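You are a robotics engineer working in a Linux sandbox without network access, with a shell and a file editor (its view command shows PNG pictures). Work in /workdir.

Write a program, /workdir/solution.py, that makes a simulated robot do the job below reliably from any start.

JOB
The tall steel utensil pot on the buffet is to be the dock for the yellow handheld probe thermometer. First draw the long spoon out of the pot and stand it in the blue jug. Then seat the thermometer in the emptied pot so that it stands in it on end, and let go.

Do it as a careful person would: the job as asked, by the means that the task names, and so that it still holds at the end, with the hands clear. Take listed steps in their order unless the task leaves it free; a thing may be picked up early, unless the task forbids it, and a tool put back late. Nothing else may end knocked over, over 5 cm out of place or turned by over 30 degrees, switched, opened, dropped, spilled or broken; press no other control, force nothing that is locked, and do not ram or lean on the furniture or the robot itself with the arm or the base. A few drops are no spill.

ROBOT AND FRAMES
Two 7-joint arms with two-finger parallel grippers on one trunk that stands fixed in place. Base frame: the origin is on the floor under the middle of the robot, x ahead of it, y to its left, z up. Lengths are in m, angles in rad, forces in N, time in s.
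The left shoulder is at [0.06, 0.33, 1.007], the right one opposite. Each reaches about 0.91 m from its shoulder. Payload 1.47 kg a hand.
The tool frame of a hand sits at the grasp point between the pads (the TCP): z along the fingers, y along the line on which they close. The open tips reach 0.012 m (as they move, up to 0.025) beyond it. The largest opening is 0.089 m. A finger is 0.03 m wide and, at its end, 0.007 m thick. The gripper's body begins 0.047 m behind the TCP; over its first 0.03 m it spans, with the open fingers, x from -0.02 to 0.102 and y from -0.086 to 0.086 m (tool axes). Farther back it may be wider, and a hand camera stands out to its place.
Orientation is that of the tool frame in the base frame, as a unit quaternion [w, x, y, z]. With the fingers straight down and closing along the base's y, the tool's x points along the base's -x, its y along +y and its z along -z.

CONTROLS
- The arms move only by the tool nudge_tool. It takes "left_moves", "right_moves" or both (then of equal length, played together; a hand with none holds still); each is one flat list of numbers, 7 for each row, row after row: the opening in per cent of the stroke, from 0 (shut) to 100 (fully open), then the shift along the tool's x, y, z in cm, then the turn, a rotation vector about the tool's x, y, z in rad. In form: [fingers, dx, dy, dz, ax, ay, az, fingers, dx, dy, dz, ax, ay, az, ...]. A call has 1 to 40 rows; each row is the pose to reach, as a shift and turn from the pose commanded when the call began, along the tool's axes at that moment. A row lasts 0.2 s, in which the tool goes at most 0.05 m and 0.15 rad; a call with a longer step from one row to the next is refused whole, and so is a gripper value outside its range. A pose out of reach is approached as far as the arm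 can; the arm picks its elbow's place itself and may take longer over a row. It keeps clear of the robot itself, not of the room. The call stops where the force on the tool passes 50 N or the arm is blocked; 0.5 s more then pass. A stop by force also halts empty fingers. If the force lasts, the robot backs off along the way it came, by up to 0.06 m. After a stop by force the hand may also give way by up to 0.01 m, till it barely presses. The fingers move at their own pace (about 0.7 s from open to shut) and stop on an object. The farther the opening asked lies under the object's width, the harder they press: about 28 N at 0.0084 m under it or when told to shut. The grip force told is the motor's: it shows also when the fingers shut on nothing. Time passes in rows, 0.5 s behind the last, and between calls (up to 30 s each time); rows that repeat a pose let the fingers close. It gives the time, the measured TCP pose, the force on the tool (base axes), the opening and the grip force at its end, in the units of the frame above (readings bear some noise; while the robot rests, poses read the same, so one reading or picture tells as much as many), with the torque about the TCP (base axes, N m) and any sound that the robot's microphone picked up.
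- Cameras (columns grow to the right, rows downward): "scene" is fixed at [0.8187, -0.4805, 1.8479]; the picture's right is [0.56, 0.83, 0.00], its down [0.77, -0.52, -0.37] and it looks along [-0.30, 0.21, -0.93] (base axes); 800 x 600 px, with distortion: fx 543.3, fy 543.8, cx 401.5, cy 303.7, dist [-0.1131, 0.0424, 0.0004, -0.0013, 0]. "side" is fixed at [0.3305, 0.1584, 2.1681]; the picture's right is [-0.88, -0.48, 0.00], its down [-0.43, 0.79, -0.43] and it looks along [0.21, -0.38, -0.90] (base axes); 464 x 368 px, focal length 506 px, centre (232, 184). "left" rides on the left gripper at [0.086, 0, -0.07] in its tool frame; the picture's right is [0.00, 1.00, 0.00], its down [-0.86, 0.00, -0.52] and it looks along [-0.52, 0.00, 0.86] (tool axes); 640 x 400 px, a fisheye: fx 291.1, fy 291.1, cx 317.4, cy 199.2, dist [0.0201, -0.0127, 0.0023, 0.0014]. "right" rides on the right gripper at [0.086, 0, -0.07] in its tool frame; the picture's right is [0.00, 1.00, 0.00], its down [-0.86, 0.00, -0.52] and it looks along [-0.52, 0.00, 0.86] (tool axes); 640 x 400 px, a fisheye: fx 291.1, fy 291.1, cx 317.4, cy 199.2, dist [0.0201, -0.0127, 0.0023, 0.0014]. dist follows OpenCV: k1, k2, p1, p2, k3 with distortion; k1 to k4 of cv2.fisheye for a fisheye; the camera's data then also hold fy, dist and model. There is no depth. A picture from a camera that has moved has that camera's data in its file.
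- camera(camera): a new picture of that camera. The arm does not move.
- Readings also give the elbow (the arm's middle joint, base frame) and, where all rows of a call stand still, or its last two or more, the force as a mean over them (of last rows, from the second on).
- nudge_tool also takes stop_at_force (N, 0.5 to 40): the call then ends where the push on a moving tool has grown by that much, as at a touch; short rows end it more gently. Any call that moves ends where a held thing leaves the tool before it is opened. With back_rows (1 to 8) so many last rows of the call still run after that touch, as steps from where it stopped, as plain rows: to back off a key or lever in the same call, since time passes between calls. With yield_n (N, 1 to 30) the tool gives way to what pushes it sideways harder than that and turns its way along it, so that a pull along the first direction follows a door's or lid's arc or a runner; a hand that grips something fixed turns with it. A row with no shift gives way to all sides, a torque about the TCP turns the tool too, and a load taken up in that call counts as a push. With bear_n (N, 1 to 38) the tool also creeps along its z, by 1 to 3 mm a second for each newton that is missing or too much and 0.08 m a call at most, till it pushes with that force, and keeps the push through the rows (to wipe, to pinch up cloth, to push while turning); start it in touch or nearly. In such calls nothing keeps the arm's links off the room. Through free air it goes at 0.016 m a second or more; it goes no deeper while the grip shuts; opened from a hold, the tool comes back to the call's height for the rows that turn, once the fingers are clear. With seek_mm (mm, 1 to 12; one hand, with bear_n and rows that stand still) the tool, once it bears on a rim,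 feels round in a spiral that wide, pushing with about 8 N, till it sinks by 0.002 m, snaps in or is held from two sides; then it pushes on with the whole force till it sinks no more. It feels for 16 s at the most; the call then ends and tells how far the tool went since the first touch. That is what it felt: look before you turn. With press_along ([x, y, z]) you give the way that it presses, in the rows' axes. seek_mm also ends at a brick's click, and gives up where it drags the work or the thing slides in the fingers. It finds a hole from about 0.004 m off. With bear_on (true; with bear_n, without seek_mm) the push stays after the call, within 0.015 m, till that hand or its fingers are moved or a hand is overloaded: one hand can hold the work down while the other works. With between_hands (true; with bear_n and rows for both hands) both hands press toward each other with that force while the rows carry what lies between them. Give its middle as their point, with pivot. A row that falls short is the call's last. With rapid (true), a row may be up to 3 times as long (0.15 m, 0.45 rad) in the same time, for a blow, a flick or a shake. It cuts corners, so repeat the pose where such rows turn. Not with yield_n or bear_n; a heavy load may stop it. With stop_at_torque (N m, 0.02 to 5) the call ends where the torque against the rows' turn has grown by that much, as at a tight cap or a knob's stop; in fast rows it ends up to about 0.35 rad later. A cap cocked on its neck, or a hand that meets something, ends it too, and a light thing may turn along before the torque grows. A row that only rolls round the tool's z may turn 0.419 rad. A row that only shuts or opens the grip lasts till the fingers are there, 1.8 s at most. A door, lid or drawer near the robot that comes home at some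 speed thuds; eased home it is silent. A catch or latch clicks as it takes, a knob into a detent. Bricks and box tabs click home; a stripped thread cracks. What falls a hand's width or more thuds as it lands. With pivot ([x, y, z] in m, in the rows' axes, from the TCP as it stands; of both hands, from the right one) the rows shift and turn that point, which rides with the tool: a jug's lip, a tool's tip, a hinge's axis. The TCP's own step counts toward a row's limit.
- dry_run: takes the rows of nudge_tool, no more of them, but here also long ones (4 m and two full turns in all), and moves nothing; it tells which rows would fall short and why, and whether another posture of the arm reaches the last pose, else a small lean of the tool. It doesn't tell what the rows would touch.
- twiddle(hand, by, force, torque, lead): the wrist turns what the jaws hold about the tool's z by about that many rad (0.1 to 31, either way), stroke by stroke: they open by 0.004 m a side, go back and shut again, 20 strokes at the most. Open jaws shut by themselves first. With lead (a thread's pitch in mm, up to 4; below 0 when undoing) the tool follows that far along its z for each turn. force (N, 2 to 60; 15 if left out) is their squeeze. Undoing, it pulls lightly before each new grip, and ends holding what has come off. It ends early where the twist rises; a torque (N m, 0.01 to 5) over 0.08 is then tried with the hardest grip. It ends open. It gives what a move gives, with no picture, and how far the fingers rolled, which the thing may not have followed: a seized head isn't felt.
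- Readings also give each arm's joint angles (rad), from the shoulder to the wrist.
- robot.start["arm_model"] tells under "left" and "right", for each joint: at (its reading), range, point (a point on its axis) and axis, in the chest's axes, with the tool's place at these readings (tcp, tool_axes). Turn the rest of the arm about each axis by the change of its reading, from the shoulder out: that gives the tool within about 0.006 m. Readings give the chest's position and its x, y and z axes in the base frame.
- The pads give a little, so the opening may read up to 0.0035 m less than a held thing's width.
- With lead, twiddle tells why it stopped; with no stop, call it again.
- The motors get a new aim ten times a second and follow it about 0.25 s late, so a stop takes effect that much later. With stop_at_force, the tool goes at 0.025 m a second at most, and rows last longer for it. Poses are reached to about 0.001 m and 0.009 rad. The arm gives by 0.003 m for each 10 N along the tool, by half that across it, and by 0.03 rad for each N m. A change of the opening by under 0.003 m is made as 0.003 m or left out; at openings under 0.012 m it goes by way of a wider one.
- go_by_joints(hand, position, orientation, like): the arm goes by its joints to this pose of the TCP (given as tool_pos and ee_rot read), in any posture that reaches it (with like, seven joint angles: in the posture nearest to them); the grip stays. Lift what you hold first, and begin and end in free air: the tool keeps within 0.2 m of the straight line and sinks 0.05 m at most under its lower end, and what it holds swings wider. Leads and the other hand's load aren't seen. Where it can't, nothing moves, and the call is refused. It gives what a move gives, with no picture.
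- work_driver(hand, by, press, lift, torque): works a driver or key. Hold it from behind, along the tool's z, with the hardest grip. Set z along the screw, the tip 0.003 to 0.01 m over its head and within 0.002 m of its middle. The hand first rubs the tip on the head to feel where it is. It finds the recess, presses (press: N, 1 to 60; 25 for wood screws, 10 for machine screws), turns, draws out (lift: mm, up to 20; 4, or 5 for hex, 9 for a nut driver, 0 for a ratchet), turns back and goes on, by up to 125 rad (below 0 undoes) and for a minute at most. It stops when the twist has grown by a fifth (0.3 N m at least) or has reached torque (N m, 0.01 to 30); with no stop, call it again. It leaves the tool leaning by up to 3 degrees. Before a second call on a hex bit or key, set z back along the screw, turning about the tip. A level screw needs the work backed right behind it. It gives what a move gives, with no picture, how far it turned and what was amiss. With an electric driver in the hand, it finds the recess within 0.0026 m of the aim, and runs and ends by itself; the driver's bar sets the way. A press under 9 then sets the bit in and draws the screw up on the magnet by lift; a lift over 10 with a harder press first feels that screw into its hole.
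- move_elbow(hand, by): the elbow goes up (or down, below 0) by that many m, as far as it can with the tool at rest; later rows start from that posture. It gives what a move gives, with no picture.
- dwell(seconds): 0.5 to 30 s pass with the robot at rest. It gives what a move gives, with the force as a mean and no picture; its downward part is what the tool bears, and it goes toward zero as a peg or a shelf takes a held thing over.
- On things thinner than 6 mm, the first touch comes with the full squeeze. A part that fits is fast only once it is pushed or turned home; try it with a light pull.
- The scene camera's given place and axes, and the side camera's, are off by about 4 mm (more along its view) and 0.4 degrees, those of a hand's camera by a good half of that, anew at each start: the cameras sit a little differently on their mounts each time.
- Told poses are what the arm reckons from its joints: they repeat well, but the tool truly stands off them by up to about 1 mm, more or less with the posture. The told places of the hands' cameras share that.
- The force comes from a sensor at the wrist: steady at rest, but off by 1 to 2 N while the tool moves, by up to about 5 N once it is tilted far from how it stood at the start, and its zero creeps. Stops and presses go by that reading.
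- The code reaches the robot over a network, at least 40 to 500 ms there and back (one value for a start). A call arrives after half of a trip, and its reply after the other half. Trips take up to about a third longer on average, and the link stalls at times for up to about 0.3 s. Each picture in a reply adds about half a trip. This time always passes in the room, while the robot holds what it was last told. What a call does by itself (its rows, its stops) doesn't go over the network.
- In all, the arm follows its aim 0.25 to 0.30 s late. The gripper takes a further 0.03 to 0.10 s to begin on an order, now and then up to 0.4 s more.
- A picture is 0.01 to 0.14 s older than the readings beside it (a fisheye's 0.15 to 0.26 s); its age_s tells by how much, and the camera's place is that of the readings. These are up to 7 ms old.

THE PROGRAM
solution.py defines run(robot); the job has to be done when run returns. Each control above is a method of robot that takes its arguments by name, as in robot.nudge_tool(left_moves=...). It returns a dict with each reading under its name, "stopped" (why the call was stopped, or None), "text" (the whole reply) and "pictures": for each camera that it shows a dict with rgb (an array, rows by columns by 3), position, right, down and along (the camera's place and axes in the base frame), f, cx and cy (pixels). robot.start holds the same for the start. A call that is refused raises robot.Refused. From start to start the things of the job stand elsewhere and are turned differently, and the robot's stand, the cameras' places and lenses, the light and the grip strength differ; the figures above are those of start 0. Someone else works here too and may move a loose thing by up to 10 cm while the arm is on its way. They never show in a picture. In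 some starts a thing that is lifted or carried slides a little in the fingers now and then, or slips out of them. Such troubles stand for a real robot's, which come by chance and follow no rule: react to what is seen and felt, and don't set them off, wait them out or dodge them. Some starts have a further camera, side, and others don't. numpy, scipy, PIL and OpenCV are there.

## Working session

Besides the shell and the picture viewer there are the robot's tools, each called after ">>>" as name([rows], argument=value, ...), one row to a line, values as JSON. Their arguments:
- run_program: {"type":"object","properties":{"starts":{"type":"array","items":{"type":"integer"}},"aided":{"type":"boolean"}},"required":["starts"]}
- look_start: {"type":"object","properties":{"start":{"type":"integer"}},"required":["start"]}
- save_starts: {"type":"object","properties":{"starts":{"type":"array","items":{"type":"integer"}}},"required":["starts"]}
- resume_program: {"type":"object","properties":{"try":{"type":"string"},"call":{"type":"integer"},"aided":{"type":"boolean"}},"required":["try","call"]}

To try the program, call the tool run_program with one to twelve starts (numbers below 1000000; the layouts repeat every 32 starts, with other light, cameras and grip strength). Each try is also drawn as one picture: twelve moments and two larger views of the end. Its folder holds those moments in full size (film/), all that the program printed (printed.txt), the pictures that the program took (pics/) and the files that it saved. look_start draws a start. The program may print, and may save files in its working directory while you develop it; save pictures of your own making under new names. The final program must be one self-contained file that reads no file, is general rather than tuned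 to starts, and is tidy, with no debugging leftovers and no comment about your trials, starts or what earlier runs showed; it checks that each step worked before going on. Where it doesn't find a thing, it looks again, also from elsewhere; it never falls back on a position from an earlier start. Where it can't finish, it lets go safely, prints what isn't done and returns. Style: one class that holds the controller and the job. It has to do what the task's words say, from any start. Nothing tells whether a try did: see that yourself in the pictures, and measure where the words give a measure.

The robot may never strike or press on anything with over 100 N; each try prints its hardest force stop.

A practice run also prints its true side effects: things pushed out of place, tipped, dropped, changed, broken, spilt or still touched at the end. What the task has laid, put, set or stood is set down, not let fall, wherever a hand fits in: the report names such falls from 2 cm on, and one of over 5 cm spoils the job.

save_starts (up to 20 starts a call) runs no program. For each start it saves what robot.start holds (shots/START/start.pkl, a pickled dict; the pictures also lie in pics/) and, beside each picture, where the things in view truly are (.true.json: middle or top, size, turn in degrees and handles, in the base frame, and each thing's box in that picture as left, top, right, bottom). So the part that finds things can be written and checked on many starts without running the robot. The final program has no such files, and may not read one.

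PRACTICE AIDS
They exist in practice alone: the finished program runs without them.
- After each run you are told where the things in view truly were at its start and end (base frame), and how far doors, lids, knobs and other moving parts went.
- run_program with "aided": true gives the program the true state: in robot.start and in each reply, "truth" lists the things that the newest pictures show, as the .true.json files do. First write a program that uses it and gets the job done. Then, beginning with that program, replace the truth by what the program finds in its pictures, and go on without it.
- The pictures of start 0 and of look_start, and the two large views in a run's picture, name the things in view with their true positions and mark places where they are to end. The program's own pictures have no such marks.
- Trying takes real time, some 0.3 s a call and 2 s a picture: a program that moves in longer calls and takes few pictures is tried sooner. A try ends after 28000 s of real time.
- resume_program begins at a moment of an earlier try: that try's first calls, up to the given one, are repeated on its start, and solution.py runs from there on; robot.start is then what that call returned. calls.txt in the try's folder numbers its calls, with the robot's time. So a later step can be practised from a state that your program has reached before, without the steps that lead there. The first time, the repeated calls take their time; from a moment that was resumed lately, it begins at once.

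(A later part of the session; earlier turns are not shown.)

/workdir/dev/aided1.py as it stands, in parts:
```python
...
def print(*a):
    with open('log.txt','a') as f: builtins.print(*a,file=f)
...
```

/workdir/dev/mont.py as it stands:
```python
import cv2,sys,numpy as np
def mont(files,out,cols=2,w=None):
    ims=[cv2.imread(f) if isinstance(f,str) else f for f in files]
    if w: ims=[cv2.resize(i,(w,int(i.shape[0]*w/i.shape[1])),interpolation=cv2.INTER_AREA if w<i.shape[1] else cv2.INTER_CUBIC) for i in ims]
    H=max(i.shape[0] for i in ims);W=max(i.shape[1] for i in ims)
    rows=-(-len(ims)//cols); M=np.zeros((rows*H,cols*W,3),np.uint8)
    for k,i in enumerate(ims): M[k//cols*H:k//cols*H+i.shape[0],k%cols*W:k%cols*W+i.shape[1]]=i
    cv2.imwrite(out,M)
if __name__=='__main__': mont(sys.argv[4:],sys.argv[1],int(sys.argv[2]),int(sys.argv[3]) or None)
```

>>> run_program(starts=[1,2,5,6,7,8,10,11,12,13,14,15], aided=true)

```text
start 1: the program ran to its end; ended at 92 s after 66 calls; force stops 0; side effects: none; picture: runs/005_start1/film.png
truly, at the start (base frame, m): long spoon middle [0.806, -0.244, 1.02], turned 115.0 degrees; spare jug top [0.504, -0.021, 0.905], turned 20.0 degrees; probe thermometer middle [0.335, -0.378, 0.909], turned 97.0 degrees; utensil pot top [0.821, -0.276, 0.904], turned 95.0 degrees; thermometer button middle [0.345, -0.463, 0.921], slid to -0.0 (shut 0.0, open 0.003); cake cover middle [0.536, -0.624, 0.984], turned -132.0 degrees; bread tongs middle [0.556, -0.392, 0.907], turned -5.0 degrees; enamel jug middle [0.483, -0.029, 0.975], turned 20.0 degrees; bread tongs arm middle [0.561, -0.373, 0.907], turned to -0.0 degrees (shut 0.0, open 14.0); banana bread piece middle [0.537, -0.585, 0.925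], turned -135.0 degrees; banana bread piece middle [0.577, -0.54, 0.925], turned -131.0 degrees; banana bread piece middle [0.496, -0.629, 0.925], turned -133.0 degrees; margarine tub lid middle [0.468, 0.169, 0.961], turned -66.0 degrees; banana bread piece middle [0.456, -0.674, 0.925], turned -136.0 degrees; cheese slice middle [0.349, 0.189, 0.927], turned 66.0 degrees; cheese slice middle [0.351, 0.187, 0.918], turned -12.0 degrees
truly, at the end (base frame, m): long spoon middle [0.532, -0.001, 1.02], turned -145.0 degrees; spare jug top [0.504, -0.021, 0.905], turned 20.0 degrees; probe thermometer middle [0.342, -0.435, 0.909], turned 97.0 degrees; utensil pot top [0.821, -0.276, 0.904], turned 95.0 degrees; cream cheese tub lid middle [0.468, 0.264, 0.981], turned -75.0 degrees; cheese slice middle [0.349, 0.189, 0.927], turned 66.0 degrees; cheese slice middle [0.349, 0.209, 0.924], turned 40.0 degrees; margarine tub lid middle [0.468, 0.169, 0.961], turned -66.0 degrees; cheese slice middle [0.361, 0.2, 0.921], turned 14.0 degrees; cheese slice middle [0.351, 0.187, 0.918], turned -12.0 degrees; cheese slice middle [0.347, 0.207, 0.915], turned -38.0 degrees; cheese slice middle [0.36, 0.204, 0.912], turned -64.0 degrees; cheese slice middle [0.353, 0.187, 0.909], turned -90.0 degrees; jam pouch middle [0.591, -0.238, 0.977], turned -96.0 degrees; cream cheese tub middle [0.468, 0.264, 0.943], turned -75.0 degrees; cheese platter middle [0.408, 0.204, 0.908], turned -90.0 degrees
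truly, parts that move: thermometer button slides from 0 (shut) to 3 (open) mm: -0 at the start, -0 to -0 on the way, -0 at the end; bread tongs arm turns from 0 (shut) to 14 (open) degrees: -0 at the start, -0 to -0 on the way, -0 at the end; bread box lid turns from 0 (shut) to 88 (open) degrees: -0 at the start, -0 to -0 on the way, -0 at the end; toaster browning dial turns from 0 (shut) to 250 (open) degrees: 100 at the start, 100 to 100 on the way, 100 at the end; toaster lever slides from 0 (shut) to 76 (open) mm: -0 at the start, -0 to -0 on the way, -0 at the end; toaster cancel button slides from 0 (shut) to 2 (open) mm: -0 at the start, -0 to -0 on the way, -0 at the end

start 2: the program ran to its end; ended at 89 s after 72 calls; force stops 0; side effects: none; picture: runs/005_start2/film.png
truly, at the start (base frame, m): long spoon middle [0.661, -0.108, 1.02], turned 139.0 degrees; spare jug top [0.446, -0.118, 0.905], turned -9.0 degrees; probe thermometer middle [0.361, -0.422, 0.909], turned -113.0 degrees; margarine tub lid middle [0.468, 0.069, 0.961], turned -66.0 degrees; cream cheese tub lid middle [0.468, 0.164, 0.981], turned -75.0 degrees; cheese slice middle [0.349, 0.089, 0.927], turned 66.0 degrees; cheese slice middle [0.361, 0.1, 0.921], turned 14.0 degrees; cheese slice middle [0.349, 0.109, 0.924], turned 40.0 degrees; margarine tub middle [0.468, 0.069, 0.933], turned -66.0 degrees; cheese slice middle [0.351, 0.087, 0.918], turned -12.0 degrees; cheese slice middle [0.347, 0.107, 0.915], turned -38.0 degrees; cheese slice middle [0.36, 0.104, 0.912], turned -64.0 degrees; cheese slice middle [0.353, 0.087, 0.909], turned -90.0 degrees; cheese platter middle [0.408, 0.104, 0.908], turned -90.0 degrees; cream cheese tub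 middle [0.468, 0.164, 0.943], turned -75.0 degrees; enamel jug middle [0.423, -0.115, 0.975], turned -9.0 degrees
truly, at the end (base frame, m): long spoon middle [0.457, -0.086, 1.02], turned -111.0 degrees; spare jug top [0.446, -0.118, 0.905], turned -9.0 degrees; probe thermometer middle [0.711, -0.117, 1.012], turned -155.0 degrees; thermometer button middle [0.715, -0.116, 1.098], slid to -0.0 (shut 0.0, open 0.003); enamel jug middle [0.423, -0.115, 0.975], turned -9.0 degrees; utensil pot middle [0.687, -0.131, 0.98], turned 119.0 degrees; jam pouch middle [0.591, -0.339, 0.977], turned -96.0 degrees; jam pouch middle [0.643, -0.339, 0.977], turned -96.0 degrees; jam pouch middle [0.695, -0.339, 0.977], turned -96.0 degrees; cream cheese tub lid middle [0.468, 0.164, 0.981], turned -75.0 degrees; wooden caddy middle [0.641, -0.339, 0.93], turned -90.0 degrees; toaster cancel button middle [0.68, -0.026, 0.938], slid to -0.0 (shut 0.0, open 0.002); toaster lever middle [0.71, 0.068, 1.024], slid to -0.0 (shut 0.0, open 0.076); cheese slice middle [0.349, 0.109, 0.924], turned 40.0 degrees; cheese slice middle [0.349, 0.089, 0.927], turned 66.0 degrees; cheese slice middle [0.361, 0.1, 0.921], turned 14.0 degrees
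truly, parts that move: thermometer button slides from 0 (shut) to 3 (open) mm: -0 at the start, -0 to -0 on the way, -0 at the end; toaster cancel button slides from 0 (shut) to 2 (open) mm: -0 at the start, -0 to -0 on the way, -0 at the end; toaster lever slides from 0 (shut) to 76 (open) mm: -0 at the start, -0 to -0 on the way, -0 at the end; toaster browning dial turns from 0 (shut) to 250 (open) degrees: 100 at the start, 100 to 100 on the way, 100 at the end; bread tongs arm turns from 0 (shut) to 14 (open) degrees: -0 at the start, -0 to -0 on the way, -0 at the end

start 5: the program ran to its end; ended at 120 s after 79 calls; force stops 0; side effects: none; picture: runs/005_start5/film.png
truly, at the start (base frame, m): long spoon middle [0.781, -0.31, 1.02], turned -143.0 degrees; spare jug top [0.518, -0.107, 0.905], turned 122.0 degrees; probe thermometer middle [0.282, -0.49, 0.909], turned 91.0 degrees; utensil pot top [0.809, -0.289, 0.904], turned -163.0 degrees; margarine tub lid middle [0.418, 0.119, 0.961], turned -66.0 degrees; thermometer button middle [0.283, -0.575, 0.921], slid to -0.0 (shut 0.0, open 0.003); cheese slice middle [0.299, 0.139, 0.927], turned 66.0 degrees; margarine tub middle [0.418, 0.119, 0.933], turned -66.0 degrees; cheese slice middle [0.301, 0.137, 0.918], turned -12.0 degrees; cheese slice middle [0.311, 0.15, 0.921], turned 14.0 degrees; bread tongs middle [0.506, -0.442, 0.907], turned -5.0 degrees; cheese slice middle [0.299, 0.159, 0.924], turned 40.0 degrees; cream cheese tub lid middle [0.418, 0.214, 0.981], turned -75.0 degrees; cheese slice middle [0.303, 0.137, 0.909], turned -90.0 degrees; enamel jug middle [0.53, -0.126, 0.975], turned 122.0 degrees; cheese slice middle [0.297, 0.157, 0.915], turned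 -38.0 degrees
truly, at the end (base frame, m): long spoon middle [0.542, -0.082, 1.02], turned -134.0 degrees; spare jug top [0.518, -0.107, 0.905], turned 122.0 degrees; probe thermometer middle [0.837, -0.281, 1.013], turned -168.0 degrees; utensil pot top [0.81, -0.288, 0.904], turned -164.0 degrees; thermometer button middle [0.838, -0.282, 1.099], slid to -0.0 (shut 0.0, open 0.003); jam pouch middle [0.645, -0.288, 0.977], turned -96.0 degrees; jam pouch middle [0.593, -0.288, 0.977], turned -96.0 degrees; jam pouch middle [0.541, -0.288, 0.977], turned -96.0 degrees; utensil pot middle [0.81, -0.288, 0.98], turned -164.0 degrees; cream cheese tub lid middle [0.418, 0.214, 0.981], turned -75.0 degrees; bread slice middle [0.737, -0.462, 0.954]; bread box lid middle [0.708, -0.57, 1.023], turned to -0.0 degrees (shut 0.0, open 88.0); wooden caddy middle [0.591, -0.288, 0.93], turned -90.0 degrees; bread slice middle [0.737, -0.462, 0.941]; bread slice middle [0.742, -0.462, 0.928]; margarine tub lid middle [0.418, 0.119, 0.961], turned -66.0 degrees
truly, parts that move: thermometer button slides from 0 (shut) to 3 (open) mm: -0 at the start, -0 to -0 on the way, -0 at the end; bread tongs arm turns from 0 (shut) to 14 (open) degrees: -0 at the start, -0 to -0 on the way, -0 at the end; bread box lid turns from 0 (shut) to 88 (open) degrees: -0 at the start, -0 to -0 on the way, -0 at the end; toaster browning dial turns from 0 (shut) to 250 (open) degrees: 100 at the start, 100 to 100 on the way, 100 at the end; toaster cancel button slides from 0 (shut) to 2 (open) mm: -0 at the start, -0 to -0 on the way, -0 at the end; toaster lever slides from 0 (shut) to 76 (open) mm: -0 at the start, -0 to -0 on the way, -0 at the end; toaster oven timer dial turns from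 0 (shut) to 270 (open) degrees: -0 at the start, -0 to -0 on the way, -0 at the end; toaster oven door turns from 0 (shut) to 88 (open) degrees: -0 at the start, -0 to -0 on the way, -0 at the end

start 6: the program ran to its end; ended at 112 s after 72 calls; force stops 0; side effects: none; picture: runs/005_start6/film.png
truly, at the start (base frame, m): long spoon middle [0.822, -0.315, 1.02], turned 117.0 degrees; probe thermometer middle [0.328, -0.552, 0.909], turned -84.0 degrees; utensil pot top [0.838, -0.346, 0.904], turned 97.0 degrees; enamel jug middle [0.425, -0.333, 0.975], turned -156.0 degrees; thermometer button middle [0.319, -0.467, 0.921], slid to -0.0 (shut 0.0, open 0.003); margarine tub lid middle [0.468, 0.069, 0.961], turned -66.0 degrees; cheese slice middle [0.349, 0.089, 0.927], turned 66.0 degrees; jam pouch middle [0.591, -0.339, 0.977], turned -96.0 degrees; cheese slice middle [0.351, 0.087, 0.918], turned -12.0 degrees; cheese slice middle [0.349, 0.109, 0.924], turned 40.0 degrees; cheese slice middle [0.361, 0.1, 0.921], turned 14.0 degrees; bread tongs middle [0.556, -0.492, 0.907], turned -5.0 degrees; cream cheese tub lid middle [0.468, 0.164, 0.981], turned -75.0 degrees; cheese slice middle [0.347, 0.107, 0.915], turned -38.0 degrees; cheese slice middle [0.353, 0.087, 0.909], turned -90.0 degrees; bread tongs arm middle [0.561, -0.473, 0.907], turned to -0.0 degrees (shut 0.0, open 14.0)
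truly, at the end (base frame, m): long spoon middle [0.425, -0.313, 1.02], turned -127.0 degrees; spare jug top [0.404, -0.342, 0.905], turned -156.0 degrees; probe thermometer middle [0.866, -0.342, 1.012], turned -170.0 degrees; utensil pot top [0.838, -0.346, 0.904], turned 98.0 degrees; thermometer button middle [0.869, -0.341, 1.098], slid to -0.0 (shut 0.0, open 0.003); jam pouch middle [0.695, -0.339, 0.977], turned -96.0 degrees; jam pouch middle [0.643, -0.339, 0.977], turned -96.0 degrees; jam pouch middle [0.591, -0.339, 0.977], turned -96.0 degrees; utensil pot middle [0.838, -0.346, 0.98], turned 98.0 degrees; wooden caddy middle [0.641, -0.339, 0.93], turned -90.0 degrees; bread slice middle [0.787, -0.512, 0.954]; bread box lid middle [0.758, -0.62, 1.023], turned to -0.0 degrees (shut 0.0, open 88.0); bread slice middle [0.787, -0.512, 0.941]; cream cheese tub lid middle [0.468, 0.164, 0.981], turned -75.0 degrees; bread slice middle [0.792, -0.512, 0.928]; bread slice middle [0.788, -0.512, 0.914]
truly, parts that move: thermometer button slides from 0 (shut) to 3 (open) mm: -0 at the start, -0 to -0 on the way, -0 at the end; bread tongs arm turns from 0 (shut) to 14 (open) degrees: -0 at the start, -0 to -0 on the way, -0 at the end; bread box lid turns from 0 (shut) to 88 (open) degrees: -0 at the start, -0 to -0 on the way, -0 at the end; toaster browning dial turns from 0 (shut) to 250 (open) degrees: 100 at the start, 100 to 100 on the way, 100 at the end; toaster cancel button slides from 0 (shut) to 2 (open) mm: -0 at the start, -0 to -0 on the way, -0 at the end; toaster lever slides from 0 (shut) to 76 (open) mm: -0 at the start, -0 to -0 on the way, -0 at the end

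start 7: the program crashed; ended at 8 s after 5 calls; force stops 0; side effects: none; picture: runs/005_start7/film.png
truly, at the start (base frame, m): long spoon middle [0.76, -0.126, 1.02], turned 99.0 degrees; spare jug top [0.568, -0.185, 0.905], turned 6.0 degrees; probe thermometer middle [0.45, -0.37, 0.909], turned 10.0 degrees; margarine tub lid middle [0.518, 0.069, 0.961], turned -66.0 degrees; cheese slice middle [0.399, 0.089, 0.927], turned 66.0 degrees; cheese slice middle [0.401, 0.087, 0.918], turned -12.0 degrees; cheese slice middle [0.399, 0.109, 0.924], turned 40.0 degrees; cheese slice middle [0.411, 0.1, 0.921], turned 14.0 degrees; cheese slice middle [0.397, 0.107, 0.915], turned -38.0 degrees; cheese slice middle [0.403, 0.087, 0.909], turned -90.0 degrees; cream cheese tub lid middle [0.518, 0.164, 0.981], turned -75.0 degrees; cheese slice middle [0.41, 0.104, 0.912], turned -64.0 degrees; margarine tub middle [0.518, 0.069, 0.933], turned -66.0 degrees; cheese platter middle [0.458, 0.104, 0.908], turned -90.0 degrees; cream cheese tub middle [0.518, 0.164, 0.943], turned -75.0 degrees; thermometer button middle [0.366, -0.386, 0.921], slid to -0.0 (shut 0.0, open 0.003)
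truly, at the end (base frame, m): long spoon middle [0.76, -0.126, 1.02], turned 99.0 degrees; spare jug top [0.568, -0.185, 0.905], turned 6.0 degrees; probe thermometer middle [0.45, -0.37, 0.909], turned 10.0 degrees; enamel jug middle [0.545, -0.188, 0.975], turned 6.0 degrees; jam pouch middle [0.641, -0.339, 0.977], turned -96.0 degrees; cream cheese tub lid middle [0.518, 0.164, 0.981], turned -75.0 degrees; jam pouch middle [0.693, -0.339, 0.977], turned -96.0 degrees; cheese slice middle [0.399, 0.109, 0.924], turned 40.0 degrees; cheese slice middle [0.399, 0.089, 0.927], turned 66.0 degrees; cheese slice middle [0.411, 0.1, 0.921], turned 14.0 degrees; cheese slice middle [0.397, 0.107, 0.915], turned -38.0 degrees; cheese slice middle [0.401, 0.087, 0.918], turned -12.0 degrees; cheese slice middle [0.41, 0.104, 0.912], turned -64.0 degrees; thermometer button middle [0.366, -0.386, 0.921], slid to -0.0 (shut 0.0, open 0.003); cheese slice middle [0.403, 0.087, 0.909], turned -90.0 degrees; cream cheese tub middle [0.518, 0.164, 0.943], turned -75.0 degrees
truly, parts that move: thermometer button slides from 0 (shut) to 3 (open) mm: -0 at the start, -0 to -0 on the way, -0 at the end
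Traceback (most recent call last):
  File "solution.py", line 53, in run
    try: run2(robot)
         ~~~~^^^^^^^
  File "solution.py", line 60, in run2
    pot=np.array(T['utensil pot'].get('top',T['utensil pot'].get('centre'))); pot[2]=1.06
                 ~^^^^^^^^^^^^^^^
KeyError: 'utensil pot'

start 8: the program ran to its end; ended at 79 s after 59 calls; force stops 0; side effects: none; picture: runs/005_start8/film.png
truly, at the start (base frame, m): long spoon middle [0.658, -0.138, 1.02], turned 136.0 degrees; spare jug top [0.46, -0.113, 0.905], turned 124.0 degrees; probe thermometer middle [0.351, -0.41, 0.909], turned 161.0 degrees; utensil pot top [0.683, -0.162, 0.904], turned 116.0 degrees; margarine tub lid middle [0.418, 0.069, 0.961], turned -66.0 degrees; cream cheese tub lid middle [0.418, 0.164, 0.981], turned -75.0 degrees; thermometer button middle [0.432, -0.437, 0.921], slid to -0.0 (shut 0.0, open 0.003); toaster lever middle [0.66, 0.068, 1.024], slid to -0.0 (shut 0.0, open 0.076); jam pouch middle [0.541, -0.339, 0.977], turned -96.0 degrees; margarine tub middle [0.418, 0.069, 0.933], turned -66.0 degrees; enamel jug middle [0.473, -0.132, 0.975], turned 124.0 degrees; cream cheese tub middle [0.418, 0.164, 0.943], turned -75.0 degrees; bread tongs middle [0.506, -0.492, 0.907], turned -5.0 degrees; bread tongs arm middle [0.511, -0.473, 0.907], turned to -0.0 degrees (shut 0.0, open 14.0); toaster middle [0.66, 0.086, 0.995], turned 0.0 degrees; jam pouch middle [0.593, -0.339, 0.977], turned -96.0 degrees
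truly, at the end (base frame, m): long spoon middle [0.476, -0.082, 1.02], turned -116.0 degrees; spare jug top [0.46, -0.113, 0.905], turned 124.0 degrees; probe thermometer middle [0.371, -0.382, 0.916], turned 135.0 degrees; utensil pot top [0.683, -0.162, 0.904], turned 116.0 degrees; cream cheese tub lid middle [0.418, 0.164, 0.981], turned -75.0 degrees; jam pouch middle [0.541, -0.339, 0.977], turned -96.0 degrees; enamel jug middle [0.473, -0.132, 0.975], turned 124.0 degrees; cream cheese tub middle [0.418, 0.164, 0.943], turned -75.0 degrees; margarine tub lid middle [0.418, 0.069, 0.961], turned -66.0 degrees; cheese slice middle [0.299, 0.109, 0.924], turned 40.0 degrees; jam pouch middle [0.593, -0.339, 0.977], turned -96.0 degrees; cheese slice middle [0.299, 0.089, 0.927], turned 66.0 degrees; cheese slice middle [0.311, 0.1, 0.921], turned 14.0 degrees; cheese slice middle [0.297, 0.107, 0.915], turned -38.0 degrees; cheese slice middle [0.301, 0.087, 0.918], turned -12.0 degrees; cheese slice middle [0.31, 0.104, 0.912], turned -64.0 degrees
truly, parts that move: thermometer button slides from 0 (shut) to 3 (open) mm: -0 at the start, -0 to -0 on the way, -0 at the end; toaster lever slides from 0 (shut) to 76 (open) mm: -0 at the start, -0 to -0 on the way, -0 at the end; bread tongs arm turns from 0 (shut) to 14 (open) degrees: -0 at the start, -0 to -0 on the way, -0 at the end; toaster cancel button slides from 0 (shut) to 2 (open) mm: -0 at the start, -0 to -0 on the way, -0 at the end; toaster browning dial turns from 0 (shut) to 250 (open) degrees: 100 at the start, 100 to 100 on the way, 100 at the end; bread box lid turns from 0 (shut) to 88 (open) degrees: -0 at the start, -0 to -0 on the way, -0 at the end

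start 10: the program ran to its end; ended at 88 s after 72 calls; force stops 0; side effects: none; picture: runs/005_start10/film.png
truly, at the start (base frame, m): long spoon middle [0.668, -0.107, 1.02], turned -174.0 degrees; spare jug top [0.453, -0.207, 0.905], turned 12.0 degrees; probe thermometer middle [0.387, -0.416, 0.909], turned -173.0 degrees; utensil pot top [0.703, -0.103, 0.904], turned 166.0 degrees; napkin wad middle [0.384, 0.506, 0.983], turned -90.0 degrees; napkin wad middle [0.384, 0.523, 0.98], turned -90.0 degrees; napkin wad middle [0.384, 0.54, 0.977], turned -90.0 degrees; enamel jug middle [0.431, -0.211, 0.975], turned 12.0 degrees; napkin wad middle [0.384, 0.558, 0.974], turned -90.0 degrees; napkin holder middle [0.384, 0.532, 0.97], turned -90.0 degrees; thermometer button middle [0.472, -0.405, 0.921], slid to -0.0 (shut 0.0, open 0.003); jam pouch middle [0.591, -0.339, 0.977], turned -96.0 degrees; sugar sachet middle [0.529, 0.551, 0.972], turned -89.0 degrees; sugar sachet middle [0.529, 0.551, 0.967], turned -90.0 degrees; sugar sachet middle [0.529, 0.551, 0.962], turned -89.0 degrees; sugar sachet middle [0.529, 0.551, 0.957], turned -89.0 degrees
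truly, at the end (base frame, m): long spoon middle [0.464, -0.174, 1.02], turned -122.0 degrees; spare jug top [0.453, -0.207, 0.905], turned 12.0 degrees; probe thermometer middle [0.726, -0.09, 1.011], turned -151.0 degrees; utensil pot top [0.705, -0.101, 0.904], turned 164.0 degrees; thermometer button middle [0.732, -0.086, 1.097], slid to -0.0 (shut 0.0, open 0.003); enamel jug middle [0.431, -0.211, 0.975], turned 12.0 degrees; utensil pot middle [0.705, -0.101, 0.98], turned 164.0 degrees; jam pouch middle [0.582, -0.337, 0.977], turned -108.0 degrees; jam pouch middle [0.643, -0.338, 0.977], turned -96.0 degrees; jam pouch middle [0.695, -0.338, 0.977], turned -96.0 degrees; cream cheese tub lid middle [0.468, 0.164, 0.981], turned -75.0 degrees; toaster lever middle [0.71, 0.068, 1.024], slid to -0.0 (shut 0.0, open 0.076); wooden caddy middle [0.641, -0.338, 0.93], turned -90.0 degrees; cheese slice middle [0.349, 0.109, 0.924], turned 40.0 degrees; cheese slice middle [0.349, 0.089, 0.927], turned 66.0 degrees; margarine tub lid middle [0.468, 0.069, 0.961], turned -66.0 degrees
truly, parts that move: thermometer button slides from 0 (shut) to 3 (open) mm: -0 at the start, -0 to -0 on the way, -0 at the end; bread tongs arm turns from 0 (shut) to 14 (open) degrees: -0 at the start, -0 to -0 on the way, -0 at the end; toaster lever slides from 0 (shut) to 76 (open) mm: -0 at the start, -0 to -0 on the way, -0 at the end; toaster cancel button slides from 0 (shut) to 2 (open) mm: -0 at the start, -0 to -0 on the way, -0 at the end; toaster browning dial turns from 0 (shut) to 250 (open) degrees: 100 at the start, 100 to 100 on the way, 100 at the end

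start 11: the program ran to its end; ended at 107 s after 72 calls; force stops 0; side effects: none; picture: runs/005_start11/film.png
truly, at the start (base frame, m): long spoon middle [0.639, -0.117, 1.02], turned -151.0 degrees; spare jug top [0.515, -0.069, 0.905], turned 4.0 degrees; probe thermometer middle [0.325, -0.359, 0.909], turned 55.0 degrees; utensil pot top [0.67, -0.1, 0.904], turned -171.0 degrees; margarine tub lid middle [0.418, 0.119, 0.961], turned -66.0 degrees; cream cheese tub lid middle [0.418, 0.214, 0.981], turned -75.0 degrees; enamel jug middle [0.492, -0.071, 0.975], turned 4.0 degrees; margarine tub middle [0.418, 0.119, 0.933], turned -66.0 degrees; cheese slice middle [0.299, 0.139, 0.927], turned 66.0 degrees; cheese slice middle [0.311, 0.15, 0.921], turned 14.0 degrees; cheese slice middle [0.301, 0.137, 0.918], turned -12.0 degrees; cheese slice middle [0.299, 0.159, 0.924], turned 40.0 degrees; cream cheese tub middle [0.418, 0.214, 0.943], turned -75.0 degrees; cheese platter middle [0.358, 0.154, 0.908], turned -90.0 degrees; cheese slice middle [0.303, 0.137, 0.909], turned -90.0 degrees; cheese slice middle [0.31, 0.154, 0.912], turned -64.0 degrees
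truly, at the end (base frame, m): long spoon middle [0.544, -0.049, 1.02], turned -145.0 degrees; spare jug top [0.515, -0.069, 0.905], turned 4.0 degrees; probe thermometer middle [0.694, -0.087, 1.012], turned -150.0 degrees; utensil pot top [0.67, -0.1, 0.904], turned -171.0 degrees; thermometer button middle [0.697, -0.085, 1.098], slid to -0.0 (shut 0.0, open 0.003); enamel jug middle [0.492, -0.071, 0.975], turned 4.0 degrees; jam pouch middle [0.541, -0.289, 0.977], turned -96.0 degrees; jam pouch middle [0.593, -0.289, 0.977], turned -96.0 degrees; utensil pot middle [0.67, -0.1, 0.98], turned -171.0 degrees; cream cheese tub lid middle [0.418, 0.214, 0.981], turned -75.0 degrees; jam pouch middle [0.645, -0.289, 0.977], turned -96.0 degrees; wooden caddy middle [0.591, -0.289, 0.93], turned -90.0 degrees; margarine tub lid middle [0.418, 0.119, 0.961], turned -66.0 degrees; cheese slice middle [0.299, 0.159, 0.924], turned 40.0 degrees; cheese slice middle [0.299, 0.139, 0.927], turned 66.0 degrees; cream cheese tub middle [0.418, 0.214, 0.943], turned -75.0 degrees
truly, parts that move: thermometer button slides from 0 (shut) to 3 (open) mm: -0 at the start, -0 to -0 on the way, -0 at the end; toaster lever slides from 0 (shut) to 76 (open) mm: -0 at the start, -0 to -0 on the way, -0 at the end; toaster browning dial turns from 0 (shut) to 250 (open) degrees: 100 at the start, 100 to 100 on the way, 100 at the end; toaster cancel button slides from 0 (shut) to 2 (open) mm: -0 at the start, -0 to -0 on the way, -0 at the end; bread tongs arm turns from 0 (shut) to 14 (open) degrees: -0 at the start, -0 to -0 on the way, -0 at the end

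start 12: the program ran to its end; ended at 94 s after 72 calls; force stops 0; side effects: none; picture: runs/005_start12/film.png
truly, at the start (base frame, m): long spoon middle [0.811, -0.17, 1.02], turned 30.0 degrees; spare jug top [0.526, -0.108, 0.905], turned 82.0 degrees; probe thermometer middle [0.444, -0.328, 0.909], turned 64.0 degrees; utensil pot top [0.781, -0.188, 0.904], turned 10.0 degrees; margarine tub lid middle [0.468, 0.069, 0.961], turned -66.0 degrees; cream cheese tub lid middle [0.468, 0.164, 0.981], turned -75.0 degrees; margarine tub middle [0.468, 0.069, 0.933], turned -66.0 degrees; cream cheese tub middle [0.468, 0.164, 0.943], turned -75.0 degrees; cheese slice middle [0.349, 0.089, 0.927], turned 66.0 degrees; cheese slice middle [0.361, 0.1, 0.921], turned 14.0 degrees; cheese platter middle [0.408, 0.104, 0.908], turned -90.0 degrees; cheese slice middle [0.349, 0.109, 0.924], turned 40.0 degrees; cheese slice middle [0.351, 0.087, 0.918], turned -12.0 degrees; cheese slice middle [0.36, 0.104, 0.912], turned -64.0 degrees; cheese slice middle [0.347, 0.107, 0.915], turned -38.0 degrees; cheese slice middle [0.353, 0.087, 0.909], turned -90.0 degrees
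truly, at the end (base frame, m): long spoon middle [0.552, -0.086, 1.02], turned 40.0 degrees; probe thermometer middle [0.807, -0.178, 1.012], turned -157.0 degrees; utensil pot top [0.781, -0.188, 0.904], turned 10.0 degrees; thermometer button middle [0.809, -0.176, 1.098], slid to -0.0 (shut 0.0, open 0.003); jam pouch middle [0.643, -0.338, 0.977], turned -96.0 degrees; jam pouch middle [0.591, -0.338, 0.977], turned -96.0 degrees; jam pouch middle [0.695, -0.338, 0.977], turned -96.0 degrees; utensil pot middle [0.781, -0.188, 0.98], turned 10.0 degrees; enamel jug middle [0.523, -0.131, 0.975], turned 82.0 degrees; wooden caddy middle [0.641, -0.338, 0.93], turned -90.0 degrees; cream cheese tub lid middle [0.468, 0.164, 0.981], turned -75.0 degrees; toaster cancel button middle [0.68, -0.026, 0.938], slid to -0.0 (shut 0.0, open 0.002); cheese slice middle [0.349, 0.109, 0.924], turned 40.0 degrees; toaster lever middle [0.71, 0.069, 1.024], slid to -0.0 (shut 0.0, open 0.076); cheese slice middle [0.349, 0.089, 0.927], turned 66.0 degrees; toaster browning dial middle [0.74, -0.029, 0.938], turned to 100.0 degrees (shut 0.0, open 250.0)
truly, parts that move: thermometer button slides from 0 (shut) to 3 (open) mm: -0 at the start, -0 to -0 on the way, -0 at the end; toaster cancel button slides from 0 (shut) to 2 (open) mm: -0 at the start, -0 to -0 on the way, -0 at the end; toaster browning dial turns from 0 (shut) to 250 (open) degrees: 100 at the start, 100 to 100 on the way, 100 at the end; toaster lever slides from 0 (shut) to 76 (open) mm: -0 at the start, -0 to -0 on the way, -0 at the end; bread tongs arm turns from 0 (shut) to 14 (open) degrees: -0 at the start, -0 to -0 on the way, -0 at the end

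start 13: the program ran to its end; ended at 95 s after 72 calls; force stops 0; side effects: none; picture: runs/005_start13/film.png
truly, at the start (base frame, m): long spoon middle [0.803, -0.321, 1.02], turned 20.0 degrees; spare jug top [0.42, -0.203, 0.905], turned -19.0 degrees; probe thermometer middle [0.349, -0.369, 0.909], turned -22.0 degrees; utensil pot top [0.77, -0.333, 0.904], turned 0.0 degrees; margarine tub lid middle [0.418, 0.069, 0.961], turned -66.0 degrees; cream cheese tub lid middle [0.418, 0.164, 0.981], turned -75.0 degrees; margarine tub middle [0.418, 0.069, 0.933], turned -66.0 degrees; cheese slice middle [0.299, 0.089, 0.927], turned 66.0 degrees; cheese slice middle [0.311, 0.1, 0.921], turned 14.0 degrees; enamel jug middle [0.398, -0.196, 0.975], turned -19.0 degrees; cheese slice middle [0.301, 0.087, 0.918], turned -12.0 degrees; cheese slice middle [0.299, 0.109, 0.924], turned 40.0 degrees; cream cheese tub middle [0.418, 0.164, 0.943], turned -75.0 degrees; cheese platter middle [0.358, 0.104, 0.908], turned -90.0 degrees; cheese slice middle [0.303, 0.087, 0.909], turned -90.0 degrees; cheese slice middle [0.31, 0.104, 0.912], turned -64.0 degrees
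truly, at the end (base frame, m): long spoon middle [0.431, -0.171, 1.02], turned 69.0 degrees; spare jug top [0.42, -0.203, 0.905], turned -19.0 degrees; probe thermometer middle [0.796, -0.328, 1.012], turned -171.0 degrees; utensil pot top [0.77, -0.333, 0.904], turned 0.0 degrees; thermometer button middle [0.8, -0.328, 1.098], slid to -0.0 (shut 0.0, open 0.003); jam pouch middle [0.645, -0.339, 0.977], turned -96.0 degrees; jam pouch middle [0.593, -0.339, 0.977], turned -96.0 degrees; jam pouch middle [0.541, -0.339, 0.977], turned -96.0 degrees; utensil pot middle [0.77, -0.333, 0.98], turned 0.0 degrees; wooden caddy middle [0.591, -0.339, 0.93], turned -90.0 degrees; cream cheese tub lid middle [0.418, 0.164, 0.981], turned -75.0 degrees; bread slice middle [0.737, -0.512, 0.954]; bread box lid middle [0.708, -0.62, 1.023], turned to -0.0 degrees (shut 0.0, open 88.0); bread slice middle [0.737, -0.512, 0.941]; bread slice middle [0.742, -0.512, 0.928]; cream cheese tub middle [0.418, 0.164, 0.943], turned -75.0 degrees
truly, parts that move: thermometer button slides from 0 (shut) to 3 (open) mm: -0 at the start, -0 to -0 on the way, -0 at the end; bread tongs arm turns from 0 (shut) to 14 (open) degrees: -0 at the start, -0 to -0 on the way, -0 at the end; bread box lid turns from 0 (shut) to 88 (open) degrees: -0 at the start, -0 to -0 on the way, -0 at the end; toaster browning dial turns from 0 (shut) to 250 (open) degrees: 100 at the start, 100 to 100 on the way, 100 at the end; toaster cancel button slides from 0 (shut) to 2 (open) mm: -0 at the start, -0 to -0 on the way, -0 at the end; toaster lever slides from 0 (shut) to 76 (open) mm: -0 at the start, -0 to -0 on the way, -0 at the end

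start 14: the program ran to its end; ended at 105 s after 72 calls; force stops 0; side effects: none; picture: runs/005_start14/film.png
truly, at the start (base frame, m): long spoon middle [0.611, -0.188, 1.02], turned -138.0 degrees; spare jug top [0.441, -0.215, 0.905], turned -20.0 degrees; probe thermometer middle [0.348, -0.446, 0.909], turned -93.0 degrees; utensil pot top [0.637, -0.164, 0.904], turned -158.0 degrees; napkin wad middle [0.384, 0.506, 0.983], turned -90.0 degrees; napkin wad middle [0.384, 0.523, 0.98], turned -90.0 degrees; napkin wad middle [0.384, 0.54, 0.977], turned -90.0 degrees; napkin wad middle [0.384, 0.558, 0.974], turned -90.0 degrees; napkin holder middle [0.384, 0.532, 0.97], turned -90.0 degrees; thermometer button middle [0.352, -0.361, 0.921], slid to -0.0 (shut 0.0, open 0.003); sugar sachet middle [0.529, 0.551, 0.972], turned -89.0 degrees; sugar sachet middle [0.529, 0.551, 0.967], turned -90.0 degrees; serving board middle [0.503, 0.34, 0.92], turned -90.0 degrees; sugar sachet middle [0.529, 0.551, 0.962], turned -89.0 degrees; bread tongs middle [0.556, -0.492, 0.907], turned -5.0 degrees; bread tongs arm middle [0.561, -0.473, 0.907], turned to -0.0 degrees (shut 0.0, open 14.0)
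truly, at the end (base frame, m): long spoon middle [0.457, -0.184, 1.02], turned -118.0 degrees; spare jug top [0.441, -0.215, 0.905], turned -20.0 degrees; probe thermometer middle [0.661, -0.152, 1.012], turned -154.0 degrees; utensil pot top [0.637, -0.164, 0.904], turned -158.0 degrees; thermometer button middle [0.664, -0.151, 1.098], slid to -0.0 (shut 0.0, open 0.003); enamel jug middle [0.42, -0.207, 0.975], turned -20.0 degrees; utensil pot middle [0.637, -0.164, 0.98], turned -158.0 degrees; jam pouch middle [0.591, -0.339, 0.977], turned -96.0 degrees; jam pouch middle [0.643, -0.339, 0.977], turned -96.0 degrees; cream cheese tub lid middle [0.468, 0.164, 0.981], turned -75.0 degrees; jam pouch middle [0.695, -0.339, 0.977], turned -96.0 degrees; wooden caddy middle [0.641, -0.339, 0.93], turned -90.0 degrees; cheese slice middle [0.349, 0.109, 0.924], turned 40.0 degrees; cheese slice middle [0.349, 0.089, 0.927], turned 66.0 degrees; cheese slice middle [0.361, 0.1, 0.921], turned 14.0 degrees; cheese slice middle [0.347, 0.107, 0.915], turned -38.0 degrees
truly, parts that move: thermometer button slides from 0 (shut) to 3 (open) mm: -0 at the start, -0 to -0 on the way, -0 at the end; bread tongs arm turns from 0 (shut) to 14 (open) degrees: -0 at the start, -0 to -0 on the way, -0 at the end; toaster cancel button slides from 0 (shut) to 2 (open) mm: -0 at the start, -0 to -0 on the way, -0 at the end; toaster lever slides from 0 (shut) to 76 (open) mm: -0 at the start, -0 to -0 on the way, -0 at the end; toaster browning dial turns from 0 (shut) to 250 (open) degrees: 100 at the start, 100 to 100 on the way, 100 at the end

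start 15: the program ran to its end; ended at 103 s after 79 calls; force stops 0; side effects: none; picture: runs/005_start15/film.png
truly, at the start (base frame, m): long spoon middle [0.846, -0.231, 1.02], turned 21.0 degrees; spare jug top [0.461, -0.175, 0.905], turned -137.0 degrees; probe thermometer middle [0.336, -0.359, 0.909], turned 102.0 degrees; utensil pot top [0.813, -0.243, 0.904], turned 1.0 degrees; thermometer button middle [0.354, -0.442, 0.921], slid to -0.0 (shut 0.0, open 0.003); cheese slice middle [0.349, 0.089, 0.927], turned 66.0 degrees; margarine tub lid middle [0.468, 0.069, 0.961], turned -66.0 degrees; jam pouch middle [0.591, -0.339, 0.977], turned -96.0 degrees; bread tongs middle [0.556, -0.492, 0.907], turned -5.0 degrees; cheese slice middle [0.351, 0.087, 0.918], turned -12.0 degrees; bread tongs arm middle [0.561, -0.473, 0.907], turned to -0.0 degrees (shut 0.0, open 14.0); cheese slice middle [0.349, 0.109, 0.924], turned 40.0 degrees; cheese slice middle [0.361, 0.1, 0.921], turned 14.0 degrees; cheese slice middle [0.353, 0.087, 0.909], turned -90.0 degrees; cheese slice middle [0.347, 0.107, 0.915], turned -38.0 degrees; enamel jug middle [0.478, -0.16, 0.975], turned -137.0 degrees
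truly, at the end (base frame, m): long spoon middle [0.477, -0.146, 1.019], turned 61.0 degrees; spare jug top [0.461, -0.175, 0.905], turned -137.0 degrees; probe thermometer middle [0.838, -0.236, 1.011], turned -159.0 degrees; utensil pot top [0.813, -0.243, 0.904], turned 1.0 degrees; thermometer button middle [0.844, -0.232, 1.097], slid to -0.0 (shut 0.0, open 0.003); jam pouch middle [0.643, -0.339, 0.977], turned -96.0 degrees; jam pouch middle [0.695, -0.339, 0.977], turned -96.0 degrees; jam pouch middle [0.591, -0.339, 0.977], turned -96.0 degrees; utensil pot middle [0.813, -0.243, 0.98], turned 1.0 degrees; wooden caddy middle [0.641, -0.339, 0.93], turned -90.0 degrees; cream cheese tub lid middle [0.468, 0.164, 0.981], turned -75.0 degrees; enamel jug middle [0.478, -0.16, 0.975], turned -137.0 degrees; cheese slice middle [0.349, 0.109, 0.924], turned 40.0 degrees; cheese slice middle [0.349, 0.089, 0.927], turned 66.0 degrees; bread slice middle [0.787, -0.512, 0.954]; cheese slice middle [0.361, 0.1, 0.921], turned 14.0 degrees
truly, parts that move: thermometer button slides from 0 (shut) to 3 (open) mm: -0 at the start, -0 to -0 on the way, -0 at the end; bread tongs arm turns from 0 (shut) to 14 (open) degrees: -0 at the start, -0 to -0 on the way, -0 at the end; toaster browning dial turns from 0 (shut) to 250 (open) degrees: 100 at the start, 100 to 100 on the way, 100 at the end; toaster lever slides from 0 (shut) to 76 (open) mm: -0 at the start, -0 to -0 on the way, -0 at the end; toaster cancel button slides from 0 (shut) to 2 (open) mm: -0 at the start, -0 to -0 on the way, -0 at the end; bread box lid turns from 0 (shut) to 88 (open) degrees: -0 at the start, -0 to -0 on the way, -0 at the end
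```

```bash
cd /workdir; f(){ sed -e "s/{'name': //; s/'centre': //; s/, 'foot_top_z'//; s/None //; s/\] \[[^]]*\] gap/] gap/; s/(right hand): the force.*got/(f)/; s/q \[[^]]*\]//" $1; }; for s in 1 8; do echo == $s; f runs/005_start$s/log.txt | grep -v -E '^(left|right|chest|time|stops)' | grep -B9 -A12 LOST | cut -c1-220; done; grep -c MOVED runs/005*/log.txt | tr '\n' ' '; f runs/005_start10/log.txt | sed -n '42,50p' | cut -c1-150;  grep -h -i -E "sound|heard" runs/005*/log.txt | cut -c1-200
```

```text
== 1
move 70.4 [0.3518, -0.5236, 1.08]  F [0.3, 0.1, 0.2] gap 0.0556 0.0 elb 1.2998
move 72.9 [0.3522, -0.5216, 0.9703]  F [0.2, -0.5, 0.6] gap 0.0556 0.1 elb 1.301
  TRUTH right 'probe thermometer', [0.341, -0.433, 0.909], 'yaw': 97.0, 'tilt': 0: [0.9, 0.918]}
move 75.8 [0.352, -0.5232, 0.9299]  F [0.0, -0.2, 0.3] gap 0.0553 0.1 elb 1.3018
dwell [0.0, -0.2, 0.3] [0.02, -0.01, 0.0] 0.0553
[-0.02, -0.16, 0.28]
grip 79.3 [0.352, -0.5232, 0.9301]  F [0.0, -0.2, 0.4] gap 0.032 27.4 elb 1.3018
  TRUTH right 'probe thermometer', [0.341, -0.433, 0.909], 'yaw': 97.0, 'tilt': 0: [0.9, 0.918]}
move stopped in row 4 (right hand): the held thing left the tool; the commanded pose is now the measured one 81.3 [0.3519, -0.523, 1.0063]  F [0.2, -0.2, -0.4] gap 0.0 15.4 elb 1.3002
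LOST time_s: 81.3
stopped in row 4 (right hand): the held thing left the tool; the commanded pose is now the measured one
  TRUTH right 'long spoon', [0.532, -0.001, 1.02], 'yaw': -145.0, 'tilt': 11: [0.903, 1.138]}
dwell [0.3, 0.0, -0.3] [0.03, 0.05, 0.02] 0.0
move 87.1 [0.3514, -0.5225, 1.3006]  F [0.1, 0.2, 0.4] gap 0.0887 0.1 elb 1.284
  TRUTH right 'probe thermometer', [0.342, -0.435, 0.909], 'yaw': 97.0, 'tilt': 0: [0.9, 0.918]}
move 90.5 [0.4013, -0.3013, 1.3002]  F [-0.1, 0.0, -0.1] gap 0.0887 0.0 elb 1.304
  TRUTH right 'long spoon', [0.532, -0.001, 1.02], 'yaw': -145.0, 'tilt': 11: [0.903, 1.138]}
  TRUTH scene 'long spoon', [0.532, -0.001, 1.02], 'yaw': -145.0, 'tilt': 11: [0.903, 1.138]}
== 8
  TRUTH right 'probe thermometer', [0.351, -0.41, 0.909], 'yaw': 161.0, 'tilt': 0: [0.9, 0.918]}
move 61.1 [0.4361, -0.4391, 0.969]  F [0.3, -0.1, 0.0] gap 0.0558 0.0 elb 1.2979
  TRUTH right 'probe thermometer', [0.351, -0.41, 0.909], 'yaw': 161.0, 'tilt': 0: [0.9, 0.918]}
move 63.9 [0.4365, -0.4395, 0.9307]  F [-0.1, 0.1, 0.1] gap 0.0558 0.0 elb 1.296
dwell [0.1, -0.2, 0.2] [0.03, -0.01, 0.0] 0.0558
[0.1, -0.12, 0.02]
grip 67.3 [0.4364, -0.4394, 0.9309]  F [0.2, -0.1, 0.0] gap 0.032 27.7 elb 1.296
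  TRUTH right 'probe thermometer', [0.351, -0.41, 0.909], 'yaw': 161.0, 'tilt': 0: [0.9, 0.918]}
move stopped in row 7 (right hand): the held thing left the tool; the commanded pose is now the measured one 69.6 [0.4366, -0.4388, 1.057]  F [-0.3, 0.4, 0.6] gap 0.0 22.1 elb 1.3001
LOST time_s: 69.6
stopped in row 7 (right hand): the held thing left the tool; the commanded pose is now the measured one
  TRUTH right 'long spoon', [0.476, -0.082, 1.02], 'yaw': -116.0, 'tilt': 12: [0.903, 1.138]}
dwell [0.0, 0.0, 0.1] [0.02, -0.01, 0.01] 0.0
move 75.1 [0.4359, -0.4387, 1.2573]  F [0.3, -0.1, -0.3] gap 0.0889 0.0 elb 1.239
  TRUTH right 'probe thermometer', [0.371, -0.382, 0.916], 'yaw': 135.0, 'tilt': 90: [0.9, 0.932]}
move 77.9 [0.4001, -0.3, 1.2995]  F [0.2, 0.0, 0.0] gap 0.0889 0.1 elb 1.2571
  TRUTH right 'long spoon', [0.476, -0.082, 1.02], 'yaw': -116.0, 'tilt': 12: [0.903, 1.138]}
  TRUTH scene 'long spoon', [0.476, -0.082, 1.02], 'yaw': -116.0, 'tilt': 12: [0.903, 1.138]}
runs/005_start1/log.txt:1 runs/005_start10/log.txt:0 runs/005_start11/log.txt:0 runs/005_start12/log.txt:0 runs/005_start13/log.txt:0 runs/005_start14/log.txt:0 runs/005_start15/log.txt:1 runs/005_start2/log.txt:0 runs/005_start5/log.txt:1 runs/005_start6/log.txt:0 runs/005_start7/log.txt:0 runs/005_start8/log.txt:0   TRUTH right 'probe thermometer', [0.387, -0.416, 0.909], 'yaw': -173.0, 'tilt': 0: [0.9, 0.918]}
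move 51.7 [0.4763, -0.4053, 0.9697]  F [0.7, 0.0, -0.2] gap 0.0547 0.1 elb 1.291
  TRUTH right 'probe thermometer', [0.387, -0.416, 0.909], 'yaw': -173.0, 'tilt': 0: [0.9, 0.918]}
move stopped in row 1 (f) 54.2 [0.4772, -0.4048, 0.933]  F [0.6, -0.6, 0.1] gap 0.0547 0.1 elb 1.2889
dwell [0.5, -0.3, 0.2] [0.01, 0.06, -0.05] 0.0547
[0.55, -0.41, 0.23]
grip 57.2 [0.4773, -0.4049, 0.9332]  F [0.4, 0.0, 0.2] gap 0.0319 27.9 elb 1.2889
  TRUTH right 'probe thermometer', [0.387, -0.415, 0.909], 'yaw': -173.0, 'tilt': 0: [0.9, 0.918]}
move 60.5 [0.4764, -0.4061, 1.1896]  F [0.7, -0.2, -0.2] gap 0.0319 27.4 elb 1.2771
```

```bash
cd /workdir; python3 - <<'E'
import glob,re,ast,numpy as np
for f in sorted(glob.glob('runs/005*/log.txt')):
    L=open(f).read().split('\n'); o=[]
    for i,l in enumerate(L):
        if 'TRUTH right {' in l and re.match('(move|up|touch|grip|dwell|\\[)',L[i-1]):
            t=ast.literal_eval(l[l.index('{'):]); j=i-1
            while ' q [' not in L[j]: j-=1
            gap=float(re.search(r'gap (\S+)',L[j]).group(1))
            p=np.array(ast.literal_eval(re.search(r'(\[[^]]*\]) q',L[j]).group(1)))
            if gap<0.034: o.append(f"{t['name'][0]}:{t['tilt']}/{np.linalg.norm(p-t['centre'])*1000:.0f}/{gap*1000:.1f}")
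    fin=[ast.literal_eval(l[l.index('{'):])['tilt'] for l in L[-3:] if '{' in l]
    el=[float(x) for x in re.findall(r'elb (\S+)',' '.join(L))]
    print(f[9:16],[l[5:] for l in L if l.startswith('plan')][:1],' '.join(o),fin,min(el))
E
python3 dev/mont.py dev/a.png 3 530 $(ls runs/005_start8/pics/*.png | tail -n 4) $(ls runs/005_start10/pics/*right.png | sed -n '15p;17p')
```

```text
start1/ ['[-20.      65.      49.0589] 0.620641793926946'] l:9/93/2.9 l:0/94/2.9 l:0/93/2.9 l:10/94/2.9 p:0/93/32.0 [11, 11] 1.251
start10 ['[-10.      55.       3.4447] 0.574596790065837'] l:9/94/2.9 l:0/95/2.9 l:1/95/2.9 l:9/95/2.9 p:0/94/31.9 p:0/94/31.9 p:90/93/31.9 p:80/93/31.9 [77, 12] 1.168
start11 ['[ 5.     55.      3.3411] 0.5486804888113112'] l:9/95/2.6 l:1/96/2.6 l:0/95/2.6 l:9/95/2.6 p:0/92/32.0 p:0/92/32.0 p:90/94/32.0 p:80/93/32.0 [80, 12] 1.228
start12 ['[10.     55.      8.8583] 0.6160660489592154'] l:9/94/3.2 l:0/96/2.7 l:0/98/2.7 l:9/103/2.7 p:0/93/32.0 p:0/93/32.0 p:92/94/32.0 p:81/100/32.0 [80, 11] 1.2309
start13 ['[20.     55.      0.2421] 0.6094504949247777'] l:9/94/2.7 l:0/95/2.7 l:1/94/2.7 l:10/94/2.7 p:0/93/31.9 p:0/92/31.9 p:90/93/31.9 p:80/93/31.9 [80, 13] 1.0749
start14 ['[25.     55.      0.9497] 0.5369552502420745'] l:9/94/2.9 l:0/93/2.9 l:0/94/2.9 l:10/94/2.9 p:0/92/32.0 p:0/92/32.0 p:90/93/32.0 p:80/93/32.0 [80, 12] 1.2071
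start15 ['[10.     60.      4.4094] 0.6176051792323177'] l:9/94/2.9 l:1/94/2.9 l:1/94/2.9 l:11/95/2.9 p:0/92/31.9 p:1/93/31.9 p:90/93/31.9 p:79/93/31.9 [77, 13] 1.2171
start2/ ['[-40.      55.      18.6086] 0.6167274705125724'] l:10/95/3.1 l:0/94/2.7 l:1/95/2.7 l:10/96/2.7 p:0/93/32.0 p:0/92/32.0 p:90/93/32.0 p:80/93/32.0 [79, 11] 1.2641
start5/ ['[25.     65.      8.8668] 0.62033538110388'] l:9/94/2.7 l:1/94/2.7 l:1/100/2.7 l:9/100/2.7 p:0/92/32.0 p:0/91/32.0 p:93/94/32.0 p:83/97/32.0 [81, 11] 1.244
start6/ ['[-10.      65.      51.8218] 0.6191842383333107'] l:9/92/2.9 l:0/91/2.9 l:0/91/2.9 l:10/92/2.9 p:0/93/32.0 p:0/93/32.0 p:90/93/32.0 p:80/93/32.0 [80, 11] 1.2209
start7/ []  [] 1.2819
start8/ ['[-40.      55.      19.0916] 0.6072158278649539'] l:9/94/2.7 l:0/94/2.7 l:0/94/2.7 l:10/94/2.7 p:0/93/32.0 [12, 12] 1.098
```

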